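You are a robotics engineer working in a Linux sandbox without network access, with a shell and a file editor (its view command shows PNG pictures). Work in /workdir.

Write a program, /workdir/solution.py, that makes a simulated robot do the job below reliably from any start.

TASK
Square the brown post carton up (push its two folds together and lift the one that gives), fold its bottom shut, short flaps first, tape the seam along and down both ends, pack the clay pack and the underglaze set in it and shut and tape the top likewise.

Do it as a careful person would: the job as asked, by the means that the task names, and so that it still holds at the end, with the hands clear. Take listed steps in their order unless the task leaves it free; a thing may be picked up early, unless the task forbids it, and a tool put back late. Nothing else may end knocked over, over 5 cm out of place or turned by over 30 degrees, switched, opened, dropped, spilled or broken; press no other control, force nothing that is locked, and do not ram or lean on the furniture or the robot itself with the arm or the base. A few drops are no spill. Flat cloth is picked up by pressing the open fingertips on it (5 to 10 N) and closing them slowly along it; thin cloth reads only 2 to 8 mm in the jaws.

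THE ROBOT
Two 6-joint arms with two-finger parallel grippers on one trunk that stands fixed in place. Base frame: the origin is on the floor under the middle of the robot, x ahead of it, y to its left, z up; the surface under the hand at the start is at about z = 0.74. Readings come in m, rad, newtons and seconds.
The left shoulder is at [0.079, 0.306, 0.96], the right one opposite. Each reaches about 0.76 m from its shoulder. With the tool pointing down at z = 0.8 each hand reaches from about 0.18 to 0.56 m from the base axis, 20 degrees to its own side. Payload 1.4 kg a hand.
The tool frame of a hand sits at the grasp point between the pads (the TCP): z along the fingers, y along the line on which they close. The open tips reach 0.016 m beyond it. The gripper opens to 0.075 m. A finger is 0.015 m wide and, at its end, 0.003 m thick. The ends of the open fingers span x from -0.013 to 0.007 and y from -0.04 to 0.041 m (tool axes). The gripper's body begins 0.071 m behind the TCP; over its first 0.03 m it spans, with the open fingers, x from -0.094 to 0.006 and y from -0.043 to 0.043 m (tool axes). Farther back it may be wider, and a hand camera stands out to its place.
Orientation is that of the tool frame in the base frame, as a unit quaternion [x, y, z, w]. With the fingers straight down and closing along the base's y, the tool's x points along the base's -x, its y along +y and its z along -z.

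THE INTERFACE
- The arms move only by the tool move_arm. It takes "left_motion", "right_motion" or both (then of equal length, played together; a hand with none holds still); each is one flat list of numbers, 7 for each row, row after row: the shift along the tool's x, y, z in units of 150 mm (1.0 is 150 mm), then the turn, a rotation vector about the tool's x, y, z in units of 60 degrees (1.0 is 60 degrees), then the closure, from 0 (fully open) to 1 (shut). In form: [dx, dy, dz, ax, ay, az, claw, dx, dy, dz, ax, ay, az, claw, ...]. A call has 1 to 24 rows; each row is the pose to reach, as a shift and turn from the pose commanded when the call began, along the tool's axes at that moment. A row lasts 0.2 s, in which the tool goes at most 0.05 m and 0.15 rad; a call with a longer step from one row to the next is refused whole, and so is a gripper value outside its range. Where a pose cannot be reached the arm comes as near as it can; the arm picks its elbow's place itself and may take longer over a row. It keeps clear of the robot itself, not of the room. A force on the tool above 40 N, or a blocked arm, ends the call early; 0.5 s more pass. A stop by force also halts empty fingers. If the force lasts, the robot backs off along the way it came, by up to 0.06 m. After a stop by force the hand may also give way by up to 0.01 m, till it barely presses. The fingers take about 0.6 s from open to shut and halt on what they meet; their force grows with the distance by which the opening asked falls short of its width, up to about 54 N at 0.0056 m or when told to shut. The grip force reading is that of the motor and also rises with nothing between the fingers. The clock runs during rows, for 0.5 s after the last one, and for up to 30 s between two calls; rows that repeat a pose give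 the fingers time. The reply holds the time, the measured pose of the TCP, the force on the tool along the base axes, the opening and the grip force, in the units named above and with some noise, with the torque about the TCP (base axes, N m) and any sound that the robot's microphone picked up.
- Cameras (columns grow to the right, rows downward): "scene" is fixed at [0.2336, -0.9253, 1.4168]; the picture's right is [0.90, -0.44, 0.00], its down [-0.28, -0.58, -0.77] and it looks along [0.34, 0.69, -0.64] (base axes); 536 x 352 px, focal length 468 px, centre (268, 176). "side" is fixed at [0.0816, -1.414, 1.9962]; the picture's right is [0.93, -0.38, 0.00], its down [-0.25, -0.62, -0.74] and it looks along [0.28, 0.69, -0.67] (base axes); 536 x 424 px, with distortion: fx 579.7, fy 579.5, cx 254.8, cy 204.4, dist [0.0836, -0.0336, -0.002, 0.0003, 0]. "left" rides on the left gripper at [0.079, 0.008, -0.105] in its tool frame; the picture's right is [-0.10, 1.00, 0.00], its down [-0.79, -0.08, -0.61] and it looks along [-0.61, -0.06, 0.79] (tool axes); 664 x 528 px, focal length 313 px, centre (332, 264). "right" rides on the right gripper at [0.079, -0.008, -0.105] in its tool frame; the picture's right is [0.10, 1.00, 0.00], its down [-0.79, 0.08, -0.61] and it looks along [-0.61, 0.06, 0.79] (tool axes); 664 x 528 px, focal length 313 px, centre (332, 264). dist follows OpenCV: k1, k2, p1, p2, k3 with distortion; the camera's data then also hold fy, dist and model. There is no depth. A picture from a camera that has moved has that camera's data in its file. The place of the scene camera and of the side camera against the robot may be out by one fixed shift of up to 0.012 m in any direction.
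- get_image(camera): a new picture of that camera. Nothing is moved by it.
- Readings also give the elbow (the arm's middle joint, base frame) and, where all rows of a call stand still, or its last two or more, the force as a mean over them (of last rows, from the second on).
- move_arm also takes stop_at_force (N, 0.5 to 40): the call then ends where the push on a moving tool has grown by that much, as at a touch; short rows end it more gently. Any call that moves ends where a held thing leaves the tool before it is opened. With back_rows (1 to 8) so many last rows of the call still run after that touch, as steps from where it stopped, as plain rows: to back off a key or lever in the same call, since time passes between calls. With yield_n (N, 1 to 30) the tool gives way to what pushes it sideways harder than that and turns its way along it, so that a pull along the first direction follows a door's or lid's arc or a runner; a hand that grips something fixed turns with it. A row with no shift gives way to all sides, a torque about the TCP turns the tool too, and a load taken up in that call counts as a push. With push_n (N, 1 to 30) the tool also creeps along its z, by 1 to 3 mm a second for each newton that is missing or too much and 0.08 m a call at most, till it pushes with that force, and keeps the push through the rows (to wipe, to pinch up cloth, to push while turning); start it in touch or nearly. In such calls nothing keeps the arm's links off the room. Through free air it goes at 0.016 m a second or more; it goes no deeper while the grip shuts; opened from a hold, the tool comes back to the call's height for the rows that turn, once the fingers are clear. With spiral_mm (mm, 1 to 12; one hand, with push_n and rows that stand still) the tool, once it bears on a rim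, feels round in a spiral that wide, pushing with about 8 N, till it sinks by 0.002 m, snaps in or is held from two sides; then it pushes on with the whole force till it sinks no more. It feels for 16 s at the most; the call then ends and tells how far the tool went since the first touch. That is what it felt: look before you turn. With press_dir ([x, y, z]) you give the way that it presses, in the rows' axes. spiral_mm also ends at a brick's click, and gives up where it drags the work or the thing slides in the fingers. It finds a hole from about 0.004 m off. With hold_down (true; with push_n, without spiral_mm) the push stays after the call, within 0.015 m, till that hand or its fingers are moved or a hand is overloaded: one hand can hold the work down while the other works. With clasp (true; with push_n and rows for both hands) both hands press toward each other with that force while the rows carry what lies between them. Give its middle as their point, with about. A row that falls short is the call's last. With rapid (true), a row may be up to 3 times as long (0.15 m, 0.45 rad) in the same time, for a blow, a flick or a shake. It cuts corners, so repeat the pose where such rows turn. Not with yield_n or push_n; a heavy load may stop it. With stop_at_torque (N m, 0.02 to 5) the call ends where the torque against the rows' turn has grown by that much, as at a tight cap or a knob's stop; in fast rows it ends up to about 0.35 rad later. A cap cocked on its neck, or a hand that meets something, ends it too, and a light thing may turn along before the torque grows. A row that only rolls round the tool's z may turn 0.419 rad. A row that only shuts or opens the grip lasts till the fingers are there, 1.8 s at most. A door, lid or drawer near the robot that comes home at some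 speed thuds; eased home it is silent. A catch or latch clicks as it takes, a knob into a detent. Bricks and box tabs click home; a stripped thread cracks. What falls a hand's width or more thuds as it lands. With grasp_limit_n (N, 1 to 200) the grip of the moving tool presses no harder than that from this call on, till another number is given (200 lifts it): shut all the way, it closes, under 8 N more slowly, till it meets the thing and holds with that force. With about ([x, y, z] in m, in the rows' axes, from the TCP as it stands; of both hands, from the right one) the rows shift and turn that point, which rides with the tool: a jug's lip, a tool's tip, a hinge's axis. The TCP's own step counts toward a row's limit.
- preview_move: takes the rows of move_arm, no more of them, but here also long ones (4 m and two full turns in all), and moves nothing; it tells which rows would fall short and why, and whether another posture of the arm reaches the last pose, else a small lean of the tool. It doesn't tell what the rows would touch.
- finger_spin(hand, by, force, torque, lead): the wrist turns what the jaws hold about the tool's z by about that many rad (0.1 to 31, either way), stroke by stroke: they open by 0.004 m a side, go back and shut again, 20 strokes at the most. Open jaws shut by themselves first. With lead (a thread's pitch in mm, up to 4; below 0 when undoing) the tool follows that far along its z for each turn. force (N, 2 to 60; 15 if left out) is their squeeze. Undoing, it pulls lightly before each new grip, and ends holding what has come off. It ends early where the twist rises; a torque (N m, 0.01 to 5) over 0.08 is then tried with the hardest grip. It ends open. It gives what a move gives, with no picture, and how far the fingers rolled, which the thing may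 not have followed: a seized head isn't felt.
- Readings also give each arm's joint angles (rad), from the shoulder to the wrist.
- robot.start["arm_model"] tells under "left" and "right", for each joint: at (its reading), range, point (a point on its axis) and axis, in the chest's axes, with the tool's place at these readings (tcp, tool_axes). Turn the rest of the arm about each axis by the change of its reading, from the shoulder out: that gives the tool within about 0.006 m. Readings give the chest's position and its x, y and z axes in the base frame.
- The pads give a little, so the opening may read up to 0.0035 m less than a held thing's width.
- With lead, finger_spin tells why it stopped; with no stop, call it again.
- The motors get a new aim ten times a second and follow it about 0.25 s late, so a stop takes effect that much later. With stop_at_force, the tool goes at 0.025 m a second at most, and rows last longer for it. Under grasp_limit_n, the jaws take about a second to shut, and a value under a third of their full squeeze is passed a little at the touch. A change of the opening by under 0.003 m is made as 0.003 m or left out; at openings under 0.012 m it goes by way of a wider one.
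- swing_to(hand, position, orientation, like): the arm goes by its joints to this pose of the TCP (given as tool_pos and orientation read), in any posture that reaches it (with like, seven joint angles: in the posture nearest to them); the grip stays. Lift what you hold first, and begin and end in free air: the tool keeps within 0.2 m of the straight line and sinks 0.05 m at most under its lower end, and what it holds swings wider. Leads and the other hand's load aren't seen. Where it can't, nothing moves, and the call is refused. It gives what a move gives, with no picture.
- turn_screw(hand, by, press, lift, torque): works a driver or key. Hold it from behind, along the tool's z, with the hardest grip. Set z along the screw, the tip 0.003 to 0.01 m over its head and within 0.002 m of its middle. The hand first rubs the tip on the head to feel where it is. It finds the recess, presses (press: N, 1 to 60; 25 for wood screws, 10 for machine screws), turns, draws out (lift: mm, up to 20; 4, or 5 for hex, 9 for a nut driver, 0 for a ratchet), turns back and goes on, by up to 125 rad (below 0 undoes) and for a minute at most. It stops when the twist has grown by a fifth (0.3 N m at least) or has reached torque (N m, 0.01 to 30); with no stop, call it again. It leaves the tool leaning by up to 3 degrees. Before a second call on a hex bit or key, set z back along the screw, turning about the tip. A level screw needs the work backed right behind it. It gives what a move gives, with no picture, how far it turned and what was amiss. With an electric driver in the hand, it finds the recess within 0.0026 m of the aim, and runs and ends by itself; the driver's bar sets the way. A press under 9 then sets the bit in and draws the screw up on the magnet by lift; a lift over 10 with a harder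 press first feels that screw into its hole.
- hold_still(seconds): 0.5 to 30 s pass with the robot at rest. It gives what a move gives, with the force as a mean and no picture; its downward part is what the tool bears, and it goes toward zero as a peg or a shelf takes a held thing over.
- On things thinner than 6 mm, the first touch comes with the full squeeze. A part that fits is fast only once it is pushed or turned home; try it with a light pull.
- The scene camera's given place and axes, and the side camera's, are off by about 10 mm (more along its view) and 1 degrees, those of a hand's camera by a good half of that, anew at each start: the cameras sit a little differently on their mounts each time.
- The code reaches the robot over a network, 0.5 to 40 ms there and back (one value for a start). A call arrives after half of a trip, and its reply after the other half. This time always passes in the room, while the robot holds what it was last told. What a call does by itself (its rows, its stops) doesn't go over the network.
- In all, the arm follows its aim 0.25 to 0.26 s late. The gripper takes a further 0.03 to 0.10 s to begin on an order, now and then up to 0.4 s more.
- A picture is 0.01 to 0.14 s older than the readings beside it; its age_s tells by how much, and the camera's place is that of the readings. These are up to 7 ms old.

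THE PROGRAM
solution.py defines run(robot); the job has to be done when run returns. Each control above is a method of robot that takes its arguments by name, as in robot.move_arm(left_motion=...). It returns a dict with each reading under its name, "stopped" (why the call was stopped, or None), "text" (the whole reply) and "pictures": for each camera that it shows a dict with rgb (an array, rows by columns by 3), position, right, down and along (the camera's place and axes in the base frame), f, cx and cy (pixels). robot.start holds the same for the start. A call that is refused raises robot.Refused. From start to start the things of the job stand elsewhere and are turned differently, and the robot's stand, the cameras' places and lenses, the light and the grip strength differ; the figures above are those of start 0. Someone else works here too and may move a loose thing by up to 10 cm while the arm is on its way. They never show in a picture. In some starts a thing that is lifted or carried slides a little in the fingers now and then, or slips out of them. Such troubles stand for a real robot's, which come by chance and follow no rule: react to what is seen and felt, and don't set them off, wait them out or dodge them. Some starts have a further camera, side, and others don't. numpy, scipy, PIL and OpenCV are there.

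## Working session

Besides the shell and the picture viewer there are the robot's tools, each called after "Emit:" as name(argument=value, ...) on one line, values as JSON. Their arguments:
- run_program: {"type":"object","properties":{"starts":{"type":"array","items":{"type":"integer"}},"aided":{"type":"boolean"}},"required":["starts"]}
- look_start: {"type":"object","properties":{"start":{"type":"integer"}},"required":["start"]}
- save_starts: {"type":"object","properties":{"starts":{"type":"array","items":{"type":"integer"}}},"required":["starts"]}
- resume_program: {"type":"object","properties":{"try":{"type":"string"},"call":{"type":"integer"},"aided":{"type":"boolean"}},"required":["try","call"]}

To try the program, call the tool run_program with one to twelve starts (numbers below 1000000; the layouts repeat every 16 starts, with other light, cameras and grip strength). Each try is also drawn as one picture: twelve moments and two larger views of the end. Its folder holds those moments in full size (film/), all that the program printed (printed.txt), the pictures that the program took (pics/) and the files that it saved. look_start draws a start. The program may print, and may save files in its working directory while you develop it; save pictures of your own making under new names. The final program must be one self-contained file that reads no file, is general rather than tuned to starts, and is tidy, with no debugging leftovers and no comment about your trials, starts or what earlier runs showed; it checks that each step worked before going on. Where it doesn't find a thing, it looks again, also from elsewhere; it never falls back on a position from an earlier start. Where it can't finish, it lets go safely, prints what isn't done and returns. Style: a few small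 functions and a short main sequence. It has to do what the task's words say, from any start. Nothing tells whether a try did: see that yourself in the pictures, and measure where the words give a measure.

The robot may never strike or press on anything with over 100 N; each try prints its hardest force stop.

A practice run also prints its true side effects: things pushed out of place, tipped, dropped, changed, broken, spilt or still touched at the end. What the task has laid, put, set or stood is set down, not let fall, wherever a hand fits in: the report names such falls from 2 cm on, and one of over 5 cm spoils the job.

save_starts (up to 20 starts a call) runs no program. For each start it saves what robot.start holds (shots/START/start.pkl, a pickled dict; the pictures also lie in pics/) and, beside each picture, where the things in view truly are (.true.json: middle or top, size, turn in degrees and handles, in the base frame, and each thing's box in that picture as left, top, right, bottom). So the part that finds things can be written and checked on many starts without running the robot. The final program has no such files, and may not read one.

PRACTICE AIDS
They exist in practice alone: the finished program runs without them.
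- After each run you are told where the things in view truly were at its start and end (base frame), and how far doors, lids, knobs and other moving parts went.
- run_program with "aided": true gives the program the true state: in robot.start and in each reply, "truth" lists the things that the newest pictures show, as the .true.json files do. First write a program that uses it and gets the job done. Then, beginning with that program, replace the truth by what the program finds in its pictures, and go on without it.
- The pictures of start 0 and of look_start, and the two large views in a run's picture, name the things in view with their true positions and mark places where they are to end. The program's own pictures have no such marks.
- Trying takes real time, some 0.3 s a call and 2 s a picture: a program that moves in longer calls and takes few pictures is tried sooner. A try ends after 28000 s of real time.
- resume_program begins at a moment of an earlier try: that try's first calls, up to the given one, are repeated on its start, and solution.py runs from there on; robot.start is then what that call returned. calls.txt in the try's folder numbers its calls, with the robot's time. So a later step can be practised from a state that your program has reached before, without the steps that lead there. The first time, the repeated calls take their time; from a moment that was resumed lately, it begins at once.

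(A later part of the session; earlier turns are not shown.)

View /workdir/start0/pics/000_side.png

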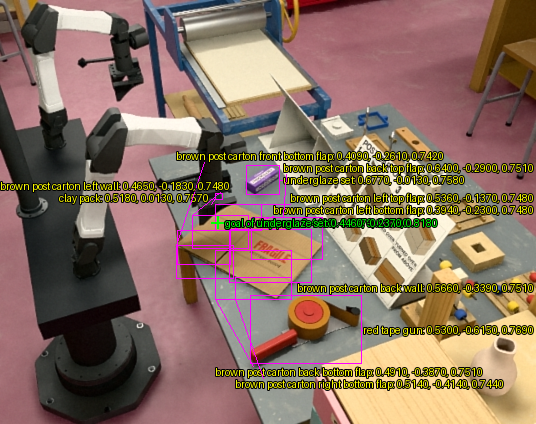

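```bash
cd /workdir/dev; for f in e4 e5 e6 h8 h9; do echo "#### $f"; cat $f.py; done; grep -n "def follow" -A22 *.py | head -40
```

```text
#### e4
def run(robot):
    b = begin(robot); R, L = b.R, b.L
    rng = np.random.default_rng(1)
    for k in range(8):
        G = {}
        for a, sg in ((L, 1), (R, -1)):
            while True:
                p = np.array([rng.uniform(0.3, 0.5), -0.1 + sg * rng.uniform(0.1, 0.2), rng.uniform(0.88, 1.0)])
                z = unit([rng.uniform(-0.1, 0.7), -sg * rng.uniform(0, 0.5), -1])
                x = rot(Z * rng.uniform(-0.2, 0.9) * -sg) @ -X
                T = pose(p, aim(z, x))
                if ik(a.hand, T)[1] > 0.25: break
            G[a] = T
        b.play(L=path(L.cmd, [G[L]]), R=path(R.cmd, [G[R]]))
        b.look('left'); b.look('right')
        for i in range(10):
            s = rng.choice([0.002, 0.005, 0.012])
            P = {a: pose(G[a][:3, 3] + rng.normal(0, s, 3), rot(rng.normal(0, s * 2, 3)) @ G[a][:3, :3]) for a in (L, R)}
            b.play(L=path(L.cmd, [P[L]], step=0.01), R=path(R.cmd, [P[R]], step=0.01))
#### e5
def run(robot):
    b = begin(robot); R, L = b.R, b.L
    c = np.array([0.505, -0.054, 0.74]); yaw = rad(-88); u = np.array([np.cos(yaw), np.sin(yaw), 0]); v = np.cross(Z, u)
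    zr = unit(0.3 * v - 0.55 * u - 0.75 * Z)
    Tr = lambda p: tip(p, zr, -v)
    def arc(th, r=0.125):
        t = rad(th)
        return Tr(c + 0.11 * u - 0.02 * v + r * (np.cos(t) * u + np.sin(t) * Z) + 0.003 * Z + 0.005 * (np.sin(t) * u - np.cos(t) * Z))
    for top, wait in ((115, 20), (140, 0.5), (140, 20), (160, 0.5)):
        if top == 160:
            glide(b, R, *[arc(t) for t in range(70, 141, 10)], step=0.015)
            glide(b, L, moved(L.T, 0.01 * Z), moved(L.T, 0.06 * Z - 0.08 * v))
            glide(b, R, *[arc(t) for t in range(145, 166, 5)], step=0.015); st(b)
        else: glide(b, R, *[arc(t) for t in range(70, top + 1, 5)], step=0.015); st(b)
        b.take(b.robot.hold_still(seconds=wait)); show(truth(b, ['scene']), 'over %s %s' % (top, wait))
        glide(b, R, *[arc(t) for t in range(top, 44, -10)], step=0.02); show(truth(b, ['scene']), 'released')
    ck(b, 'd')
#### e6
def run(robot):
    b = begin(robot); R, L = b.R, b.L
    TR = pose([0.36, -0.02, 0.98], aim([0.0, 0.7, -0.7], [0, -1, -0.5]))
    k = 0
    for claw in (1.0, 0.0):
      for x in (-X, Y):
        L.claw = claw
        TL = pose([0.36, 0.14, 0.90], aim(-Z + 0.0 * X, x))
        b.play(L=plan(L, [TL]), R=plan(R, [TR])); b.go(L, L.cmd)
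        p = b.look('right'); pickle.dump((p, L.T), open(f'g{k}.pkl', 'wb')); k += 1
#### h8
def run(robot):
    b = begin(robot); R, L = b.R, b.L; R.load = LOAD
    def see(tag, cams=('scene',)): print(tag, 'roller', roller(R), 'F', R.F, 'LF', L.F); t = truth(b, cams); show(t, tag); return t
    c, u = b.S['c'], b.S['u']; s = -u
    G = lambda a, z, l: gun(c + a * s + z * Z, s, rad(l))
    def go(*A, F): glide(b, R, *[G(*a) for a in A], F=F, at=AT, step=0.008, turn=0.05)
    L.claw = 0.0
    glide(b, L, moved(L.T, 0.1 * Y), *arc(L, camera_pose('left', [0.62, 0.12, 0.95], [0.44, -0.1, 0.88]), moved(L.T, 0.1 * Y))); b.look('left')
    go((0.16, 0.85, 60), F=0 * Z); see('off', ('scene', 'side')); b.look('left')
    go((0.18, 0.90, 30), F=0 * Z); see('off'); b.look('left')
    go((0.18, 1.0, 0), F=0 * Z); see('off', ('scene', 'side')); b.look('left')
#### h9
def run(robot):
    b = begin(robot); R, L = b.R, b.L; R.load = LOAD
    def see(tag, cams=('side',)): print(tag, 'roller', roller(R), 'F', R.F, 'LF', L.F); t = truth(b, cams); print('   ', t['red tape gun']['centre']); return t
    c, u = b.S['c'], b.S['u']; s = -u; v = np.cross(Z, u)
    G = lambda a, z, l, o=0: gun(c + a * s + z * Z + o * v, s, rad(l))
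    def go(*A, F): glide(b, R, *[G(*a) for a in A], F=F, at=AT, step=0.008, turn=0.05)
    go((-0.02, 0.97, 25), F=0 * Z); see('lifted')
    go((-0.02, 1.0, 25), F=0 * Z); see('lifted')
    go((-0.02, 1.03, 25), F=0 * Z); see('lifted')
    go((-0.02, 1.06, 25), F=0 * Z); see('lifted')
    go((-0.16, 1.0, 0), F=0 * Z)
    go((-0.16, 0.85, -10, -0.003), (-0.13, 0.85, -10, -0.003), F=0 * Z)
    for f in (3, 4.5, 6, 8):
        go((-0.124, 0.85, -10, -0.003), F=f * s); print('f', f)
        go((-0.124, 0.87, -10, -0.003), F=f * s)
        go((-0.124, 0.89, -10, -0.003), F=f * s); see('up')
        go((-0.14, 0.89, -10, -0.003), (-0.14, 0.85, -10, -0.003), F=0 * s)
    go((-0.15, 0.96, 0), (-0.08, 0.96, 0), F=0 * s); see('off')
base.py:175:def follow(b, Ls, Rs, FL=np.zeros(3), FR=np.zeros(3), most=14, gain=0.7, each=None):
base.py-176-    for l, r in zip(Ls, Rs):
base.py-177-        both(b, [l], [r], FL, FR, step=0.015)
base.py-178-        FL = capped(FL + gain * spring(b.L, (l - b.L.T)[:3] @ [0, 0, 0.016, 1]), most)
base.py-179-        FR = capped(FR + gain * spring(b.R, (r - b.R.T)[:3] @ [0, 0, 0.016, 1]), most)
base.py-180-        if each: each(FL, FR)
base.py-181-    return FL, FR
```

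```bash
cd /workdir/runs; for r in 0{10,12,13,14,15,16,17,18,19}_*; do echo "## $r"; grep -E "^(over|released|10 s)|over|released" $r/printed.txt | cut -c1-200 | head -12; done 2>/dev/null | head -70; ls /workdir/v
```

```text
## 010_start4
released bb=-0 fb=-0 lb=-0 rb=0 bt=0 ft=0 lt=0 lw=2 | ton [0.531, -0.052, 0.742] y-91 t0 | gun [0.511, -0.511, 0.769] y27 t0 
10 s bb=-0 fb=-0 lb=-0 rb=0 bt=0 ft=0 lt=0 lw=2 | ton [0.531, -0.052, 0.742] y-91 t0 | gun [0.511, -0.511, 0.769] y27 t0 
over bb=-0 fb=-0 lb=-0 rb=0 bt=0 ft=0 lt=0 lw=2 | ton [0.531, -0.052, 0.742] y-91 t0 | gun [0.511, -0.511, 0.769] y27 t0 
released bb=-0 fb=-0 lb=-0 rb=0 bt=0 ft=0 lt=0 lw=2 | ton [0.531, -0.052, 0.742] y-91 t0 | gun [0.511, -0.511, 0.769] y27 t0 
10 s bb=-0 fb=-0 lb=-0 rb=0 bt=0 ft=0 lt=0 lw=2 | ton [0.531, -0.052, 0.742] y-91 t0 | gun [0.511, -0.511, 0.769] y27 t0 
## 012_start4
released bb=0 fb=-0 lb=-0 rb=-0 bt=0 ft=0 lt=0 rt=-0 lw=37 | ton [0.504, -0.054, 0.742] y-88 t0 | gun [0.511, -0.511, 0.769] y27 t0 
10 s bb=0 fb=-0 lb=-0 rb=-0 bt=0 ft=0 lt=0 rt=-0 lw=37 | ton [0.505, -0.054, 0.742] y-88 t0 | gun [0.511, -0.511, 0.769] y27 t0 
over bb=0 fb=-0 lb=-0 rb=-0 bt=0 ft=0 lt=0 rt=-0 lw=116 | ton [0.505, -0.054, 0.742] y-88 t0 
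released bb=0 fb=-0 lb=-0 rb=-0 bt=0 ft=0 lt=0 rt=-0 lw=52 | ton [0.505, -0.054, 0.742] y-88 t0 | gun [0.511, -0.511, 0.769] y27 t0 
10 s bb=0 fb=-0 lb=-0 rb=-0 bt=0 ft=0 lt=0 rt=-0 lw=52 | ton [0.505, -0.054, 0.742] y-88 t0 | gun [0.511, -0.511, 0.769] y27 t0 
## 013_start4
over 115 20 bb=0 fb=-0 lb=-0 rb=-0 bt=0 ft=0 lt=0 rt=-0 lw=112 | ton [0.505, -0.054, 0.742] y-88 t0 
released bb=0 fb=-0 lb=-0 rb=-0 bt=0 ft=0 lt=0 rt=-0 lw=61 | ton [0.505, -0.054, 0.742] y-88 t0 | gun [0.511, -0.511, 0.769] y27 t0 
over 140 0.5 bb=0 fb=-0 lb=-0 rb=-0 bt=0 ft=0 lt=0 rt=-0 lw=135 | ton [0.505, -0.053, 0.742] y-88 t0 
released bb=0 fb=-0 lb=-0 rb=-0 bt=0 ft=0 lt=0 rt=-0 lw=82 | ton [0.505, -0.053, 0.742] y-88 t0 | gun [0.511, -0.511, 0.769] y27 t0 
over 140 20 bb=0 fb=-0 lb=-0 rb=-0 bt=0 ft=0 lt=-0 rt=-0 lw=135 | ton [0.505, -0.053, 0.742] y-88 t0 
released bb=0 fb=-0 lb=-0 rb=-0 bt=0 ft=0 lt=-0 rt=-0 lw=92 | ton [0.505, -0.053, 0.742] y-88 t0 | gun [0.511, -0.511, 0.769] y27 t0 
over 160 0.5 bb=0 fb=0 lb=2 rb=-0 bt=0 ft=0 lt=-0 rt=-0 lw=135 | ton [0.524, -0.009, 0.742] y-88 t0 
released bb=0 fb=0 lb=1 rb=-0 bt=0 ft=0 rt=-0 lw=92 | ton [0.521, -0.009, 0.742] y-89 t0 | gun [0.511, -0.511, 0.769] y27 t0 
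## 014_start4
## 015_start4
## 016_start4
## 017_start4
## 018_start4
## 019_start4
CK over 24
a.png
b.png
right0.png
scene0.png
scenes0.png
scenes1.png
side0.png
```

View /workdir/runs/034_start4/film.png

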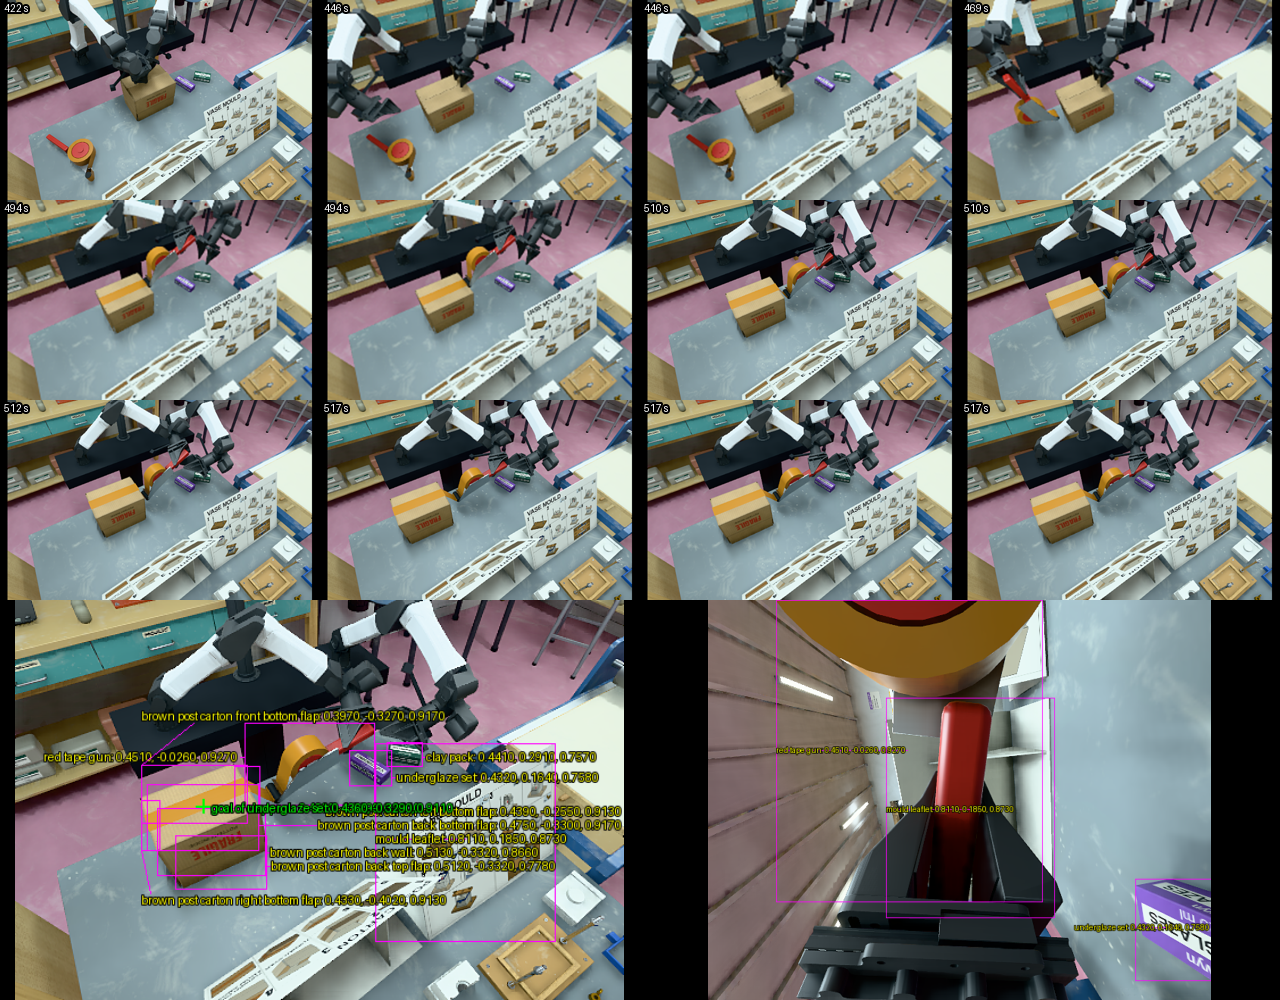

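```bash
cd /workdir/runs; for r in 02[0-9]_* 03[0-3]_*; do n=$(wc -l < $r/printed.txt); echo "## $r $n $(grep -c . $r/calls.txt)"; done | tr '\n' ' '; echo; for r in 027 028 029 030; do echo "## $r"; cut -c1-170 ${r}_*/printed.txt | sed 's/| gun.*//' | head -24; done
```

```text
## 020_start4 17 44 ## 021_start4 52 67 ## 022_start4 23 135 ## 023_start4 21 132 ## 024_start4 22 123 ## 025_start4 26 140 ## 026_start4 25 183 ## 027_start4 18 149 ## 028_start4 11 150 ## 029_start4 28 158 ## 030_start4 16 180 ## 031_start4 16 189 ## 032_start4 19 208 ## 033_start4 38 215 
## 027
 L [ 0.438 -0.018  0.902] [-0.7 -0.9  2. ] R [ 0.443 -0.156  0.894] [0.3 0.9 1.6]
 bb=1 fb=0 lb=122 rb=132 bt=1 ft=1 rt=-0 lw=90 | ton [0.359, -0.091, 0.866] y-87 t90 
 L [ 0.437 -0.017  0.873] [-2.2 -1.   2.3] R [ 0.441 -0.158  0.867] [-0.2  1.6  1.9]
 bb=1 fb=0 lb=141 rb=148 bt=1 ft=1 rt=-0 lw=90 | ton [0.359, -0.091, 0.866] y-87 t90 
released bb=1 fb=0 lb=87 rb=90 bt=1 ft=1 rt=-0 lw=90 | ton [0.359, -0.09, 0.866] y-87 t90 
[ 0.4355 -0.086   0.866 ] [ 0.049  -0.9988  0.    ]
CK short 139
 L [ 0.323 -0.066  0.976] [ 1.8 -0.7  2.2] R [ 0.542 -0.107  0.972] [7.  2.4 2.2]
 bb=1 fb=0 lb=87 rb=90 bt=1 ft=1 rt=-0 lw=90 | ton [0.359, -0.09, 0.866] y-87 t90 
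 L [ 0.365 -0.068  0.982] [-3.3 -0.4  2.2] R [ 0.506 -0.11   0.99 ] [6.4 0.4 0.9]
 bb=10 fb=8 lb=87 rb=90 bt=1 ft=1 rt=-0 lw=92 | ton [0.359, -0.09, 0.866] y-91 t90 
 L [ 0.37  -0.07   0.973] [-4.8 -0.2  4.5] R [ 0.501 -0.11   0.989] [ 6.3 -0.8  4.5]
 bb=14 fb=12 lb=87 rb=90 bt=1 ft=0 rt=-0 lw=92 | ton [0.359, -0.09, 0.866] y-91 t90 
 L [ 0.384 -0.074  0.957] [-6.2 -0.6  4.5] R [ 0.495 -0.108  0.976] [ 3.8 -1.4  6.4]
 bb=34 fb=15 lb=88 rb=90 bt=12 ft=-2 rt=-0 lw=92 | ton [0.374, -0.089, 0.866] y-91 t91 
 L [ 0.373 -0.066  0.94 ] [-3.1  0.6  6.4] R [ 0.498 -0.112  0.969] [1.5 0.7 6.4]
 bb=35 fb=14 lb=88 rb=90 bt=8 ft=0 rt=-0 lw=92 | ton [0.372, -0.085, 0.866] y-93 t90 
CK long 149
## 028
(0.06, 0.055) L [ 0.365 -0.058  0.978] [-5.9  0.6  0.8] R [ 0.498 -0.115  0.98 ] [ 8.1 -1.2  1.7]
 bb=14 fb=11 lb=87 rb=90 bt=0 ft=1 rt=-0 lw=92 | ton [0.355, -0.085, 0.866] y-96 t90 
(0.04, 0.052) L [ 0.377 -0.058  0.976] [-9.4  3.6  1.1] R [ 0.486 -0.116  0.976] [ 9.7 -0.3  2.4]
 bb=23 fb=22 lb=87 rb=90 bt=0 ft=0 rt=-0 lw=92 | ton [0.356, -0.084, 0.866] y-97 t90 
(0.028, 0.035) L [ 0.383 -0.059  0.966] [-6.6  1.1  6.8] R [ 0.484 -0.116  0.974] [ 7.7 -0.9  6.3]
 bb=27 fb=31 lb=88 rb=90 bt=2 ft=-1 rt=-0 lw=92 | ton [0.358, -0.084, 0.866] y-97 t90 
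(0.022, 0.015) L [ 0.374 -0.06   0.942] [-6.4  0.1  8.8] R [ 0.49  -0.116  0.964] [ 7.8 -1.1  7.2]
 bb=33 fb=24 lb=88 rb=90 bt=7 ft=-5 rt=-0 lw=92 | ton [0.365, -0.085, 0.866] y-97 t90 
(0.022, 0.005) L [ 0.371 -0.059  0.937] [-6.2  2.7 16. ] R [ 0.494 -0.116  0.953] [3.9 0.  8.9]
 bb=37 fb=20 lb=88 rb=90 bt=7 ft=-5 rt=-0 lw=92 | ton [0.365, -0.085, 0.866] y-97 t90 
CK long 150
## 029
 L [ 0.362 -0.075  0.999] [-7.   1.9 -1.4] R [ 0.504 -0.1    1.   ] [ 7.8 -0.1  2.4]
   ff [2.2 0.4 0.2] [-2.3  0.   0.1]
 bb=7 fb=7 lb=87 rb=90 bt=0 ft=1 lt=-0 rt=-0 lw=91 | ton [0.355, -0.089, 0.866] y-88 t90 
 L [ 0.368 -0.075  0.999] [-5.5  1.7 -0.6] R [ 0.498 -0.1    0.999] [ 7.9 -0.2  1.7]
   ff [ 3.   0.3 -0.2] [-3.   0.   0.2]
 bb=11 fb=11 lb=87 rb=90 bt=0 ft=1 lt=-0 rt=-0 lw=91 | ton [0.355, -0.089, 0.866] y-88 t90 
 L [ 0.375 -0.075  0.995] [-7.8  1.5 -0.4] R [ 0.494 -0.1    0.997] [ 7.9 -0.5  0.8]
   ff [ 4.2  0.1 -0.9] [-4.3 -0.1  0.1]
 bb=15 fb=15 lb=87 rb=90 bt=0 ft=1 lt=-0 rt=-0 lw=92 | ton [0.357, -0.089, 0.866] y-90 t90 
 L [ 0.386 -0.075  0.991] [-7.1  1.4  1.2] R [ 0.482 -0.101  0.993] [ 4.2 -1.7 -1.1]
   ff [ 5.2 -0.1 -1.8] [-5.1  0.1 -0.6]
 bb=23 fb=25 lb=87 rb=90 bt=0 ft=1 lt=-0 rt=-0 lw=92 | ton [0.357, -0.089, 0.866] y-90 t90 
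 L [ 0.399 -0.074  0.984] [-8.2  1.2  1.9] R [ 0.474 -0.101  0.989] [10.7 -0.8  2.4]
   ff [ 5.4 -0.1 -2.3] [-5.6  0.6 -1.9]
 bb=31 fb=38 lb=87 rb=90 bt=0 ft=1 lt=-0 rt=-0 lw=92 | ton [0.357, -0.089, 0.866] y-90 t90 
 L [ 0.402 -0.074  0.979] [-9.1  1.4  3.4] R [ 0.475 -0.1    0.986] [12.3 -1.5  7.6]
   ff [ 6.4 -0.7 -3.7] [-6.6  1.1 -3.8]
 bb=31 fb=42 lb=87 rb=90 bt=0 ft=1 lt=-0 rt=-0 lw=92 | ton [0.357, -0.088, 0.866] y-90 t90 
 L [ 0.399 -0.074  0.966] [-12.7   3.7   5. ] R [ 0.469 -0.103  0.971] [11.7 -2.7  4.6]
   ff [ 8.1 -1.3 -5.1] [-7.7  1.7 -4.8]
 bb=44 fb=50 lb=88 rb=90 bt=0 ft=1 lt=-0 rt=-0 lw=91 | ton [0.357, -0.088, 0.866] y-90 t90 
 L [ 0.403 -0.074  0.956] [-16.4   5.1   5.9] R [ 0.466 -0.105  0.96 ] [17.8 -4.1  7.4]
   ff [ 9.6 -1.7 -6.3] [-8.7  2.5 -6.1]
 bb=54 fb=62 lb=88 rb=90 bt=-0 ft=2 lt=-0 rt=-0 lw=91 | ton [0.356, -0.088, 0.866] y-90 t90 
## 030
 L [ 0.403 -0.061  1.005] [-2.7  4.1 -2.7] R [ 0.47  -0.106  1.015] [-2.2 -3.9 -1.3]
free bb=41 fb=44 lb=89 rb=90 bt=2 ft=0 lt=-0 rt=-0 lw=87 | ton [0.363, -0.071, 0.866] y-92 t90 
 L [ 0.415 -0.01   0.932] [1.  0.6 8.5] R [ 0.444 -0.163  0.921] [ 0.3 -1.3  7.7]
down bb=43 fb=90 lb=90 rb=108 bt=5 ft=-2 lt=-0 rt=-0 lw=88 | ton [0.371, -0.067, 0.866] y-94 t90 
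 L [ 0.403 -0.023  0.933] [4.1 0.8 4.2] R [ 0.467 -0.145  0.92 ] [-5.1 -2.4  3. ]
turned bb=35 fb=90 lb=90 rb=103 bt=0 ft=-1 lt=-0 rt=-0 lw=88 | ton [0.377, -0.085, 0.866] y-82 t90 
CK held 165
 L [ 0.385 -0.038  1.   ] [-0.4  0.9 -0.8] R [ 0.487 -0.132  1.004] [-1.5  0.3  0.6]
free bb=33 fb=53 lb=88 rb=90 bt=0 ft=-0 lt=-0 rt=-0 lw=89 | ton [0.378, -0.087, 0.866] y-82 t90 
CK free171 171
 L [ 0.385 -0.037  1.004] [-0.9  1.  -0.2] R [ 0.487 -0.133  1.001] [-2.6 -1.5 -0.4]
free bb=32 fb=53 lb=87 rb=90 bt=2 ft=-1 lt=-0 rt=-0 lw=90 | ton [0.385, -0.091, 0.866] y-82 t90 
CK free178 178
 L [ 0.366 -0.017  0.903] [1.1 0.  1.5] R [ 0.483 -0.14   0.925] [ 1.2 -0.1  8.3]
down bb=30 fb=61 lb=88 rb=96 bt=3 ft=0 lt=-0 rt=-0 lw=90 | ton [0.384, -0.089, 0.866] y-83 t90 
CK end 180
```

```bash
cd /workdir/runs; for r in 029 031 032 033; do echo "## $r"; cut -c1-190 ${r}_*/printed.txt | sed 's/| gun.*//' | tail -n $([ $r = 029 ] && echo 4 || ([ $r = 033 ] && echo 38 || echo 0)); done
```

```text
## 029
 L [ 0.414 -0.07   0.934] [-13.6   3.5   5.7] R [ 0.448 -0.105  0.939] [15.6 -3.3  7.6]
   ff [ 9.1 -1.1 -5. ] [-8.2  3.2 -6.2]
 bb=84 fb=89 lb=90 rb=90 bt=3 ft=0 lt=-0 rt=-0 lw=90 | ton [0.361, -0.085, 0.866] y-90 t90 
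CK long 158
## 031
## 032
## 033
free roller [ 0.4149 -0.4378  0.858 ] F [ 0.1  0.6 -0.6] LF [-5.1  2.  -3.2]
free bb=42 fb=44 lb=87 rb=90 bt=1 ft=0 rt=-0 lw=90 | ton [0.363, -0.213, 0.866] y-90 t90 
[ 0.44   -0.2115  0.    ] [ 0.009 -1.     0.   ]
held roller [ 0.4151 -0.4381  0.8582] F [ 0.4 -0.3 -0.9] LF [ 0.4  0.4 14.4]
held bb=90 fb=90 lb=90 rb=90 bt=2 ft=-0 rt=-0 lw=90 | ton [0.363, -0.212, 0.866] y-89 t90 
[ 0.4395 -0.211   0.    ] [ 0.0134 -0.9999  0.    ]
misaligned 0
width 0.0218 57.3
 L [ 0.435 -0.12   0.931] [-1.7  2.1 12.9] R [ 0.456 -0.559  0.763] [0.  0.1 0. ]
lifted L [ 0.435 -0.12   0.931] [-1.9  1.8 14.2] R [ 0.458 -0.557  0.842] [-0.2  0.7 -6.7]
[-0.27  0.26 -0.03]
CK ready 191
wall roller [ 0.44   -0.331   0.8571] F [ 2.3 -6.2 -2.6] LF [-1.4  1.8 13.1]
wall bb=90 fb=90 lb=90 rb=90 bt=2 ft=-0 rt=-0 | ton [0.363, -0.213, 0.866] y-89 t90 
up roller [ 0.4519 -0.3314  0.912 ] F [ 0.2 -3.7 -5.3] LF [-0.7  2.2 14.1]
up bb=90 fb=90 lb=90 rb=90 bt=2 ft=-0 rt=-0 | ton [0.363, -0.213, 0.866] y-89 t90 
top roller [ 0.4475 -0.3013  0.9325] F [-1.  -2.3 -3.6] LF [-1.8  1.6 13.9]
top bb=90 fb=90 lb=90 rb=90 bt=2 ft=-1 rt=-0 | ton [0.363, -0.213, 0.866] y-89 t90 
NOTE 200 heard: rip, rip
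mid roller [ 0.4422 -0.2266  0.9299] F [-0.2 -2.  -1.4] LF [-1.1  1.4 12.4]
mid bb=90 fb=90 lb=90 rb=90 bt=2 ft=-1 rt=-0 | ton [0.363, -0.213, 0.866] y-89 t90 
CK mid 202
let go roller [ 0.4422 -0.2258  0.93  ] F [-1.4 -1.6 -0.4] LF [-4.1 -0.3 -1.5]
let go bb=90 fb=90 lb=90 rb=90 bt=2 ft=-0 rt=-0 lw=90 | ton [0.363, -0.213, 0.866] y-89 t90 
NOTE 205 heard: rip, rip
on roller [ 0.4419 -0.1508  0.9284] F [-0.4 -4.  -0.8] LF [-2.9 -1.  -1.2]
on bb=90 fb=90 lb=90 rb=90 bt=2 ft=-0 rt=-0 lw=90 | ton [0.363, -0.213, 0.866] y-89 t90 
NOTE 207 heard: rip, rip, rip
end roller [ 0.4404 -0.1016  0.9264] F [-0.7 -6.6 -2.3] LF [-3.2  0.  -1.6]
end bb=90 fb=90 lb=90 rb=90 bt=2 ft=-0 lw=90 | ton [0.363, -0.213, 0.866] y-89 t90 
CK end 208
round roller [ 0.4372 -0.0858  0.9217] F [-3.2 -9.7  1.5] LF [ 0.2  7.  -4.7]
round bb=90 fb=90 lb=90 rb=90 bt=2 ft=-0 lw=90 | ton [0.363, -0.213, 0.866] y-89 t90 
down roller [ 0.4431 -0.073   0.8931] F [-2.1 -8.3  4.3] LF [ 0.7  5.8 -6.6]
down bb=90 fb=90 lb=90 rb=90 bt=1 ft=-0 lw=90 | ton [0.363, -0.217, 0.866] y-89 t90 
down roller [ 0.4396 -0.0828  0.8452] F [-1.5 -2.1 -1.4] LF [-2.8  1.2 -3.3]
down bb=90 fb=90 lb=90 rb=90 bt=1 ft=-0 lw=90 | ton [0.363, -0.217, 0.866] y-89 t90 
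CK down 215
```

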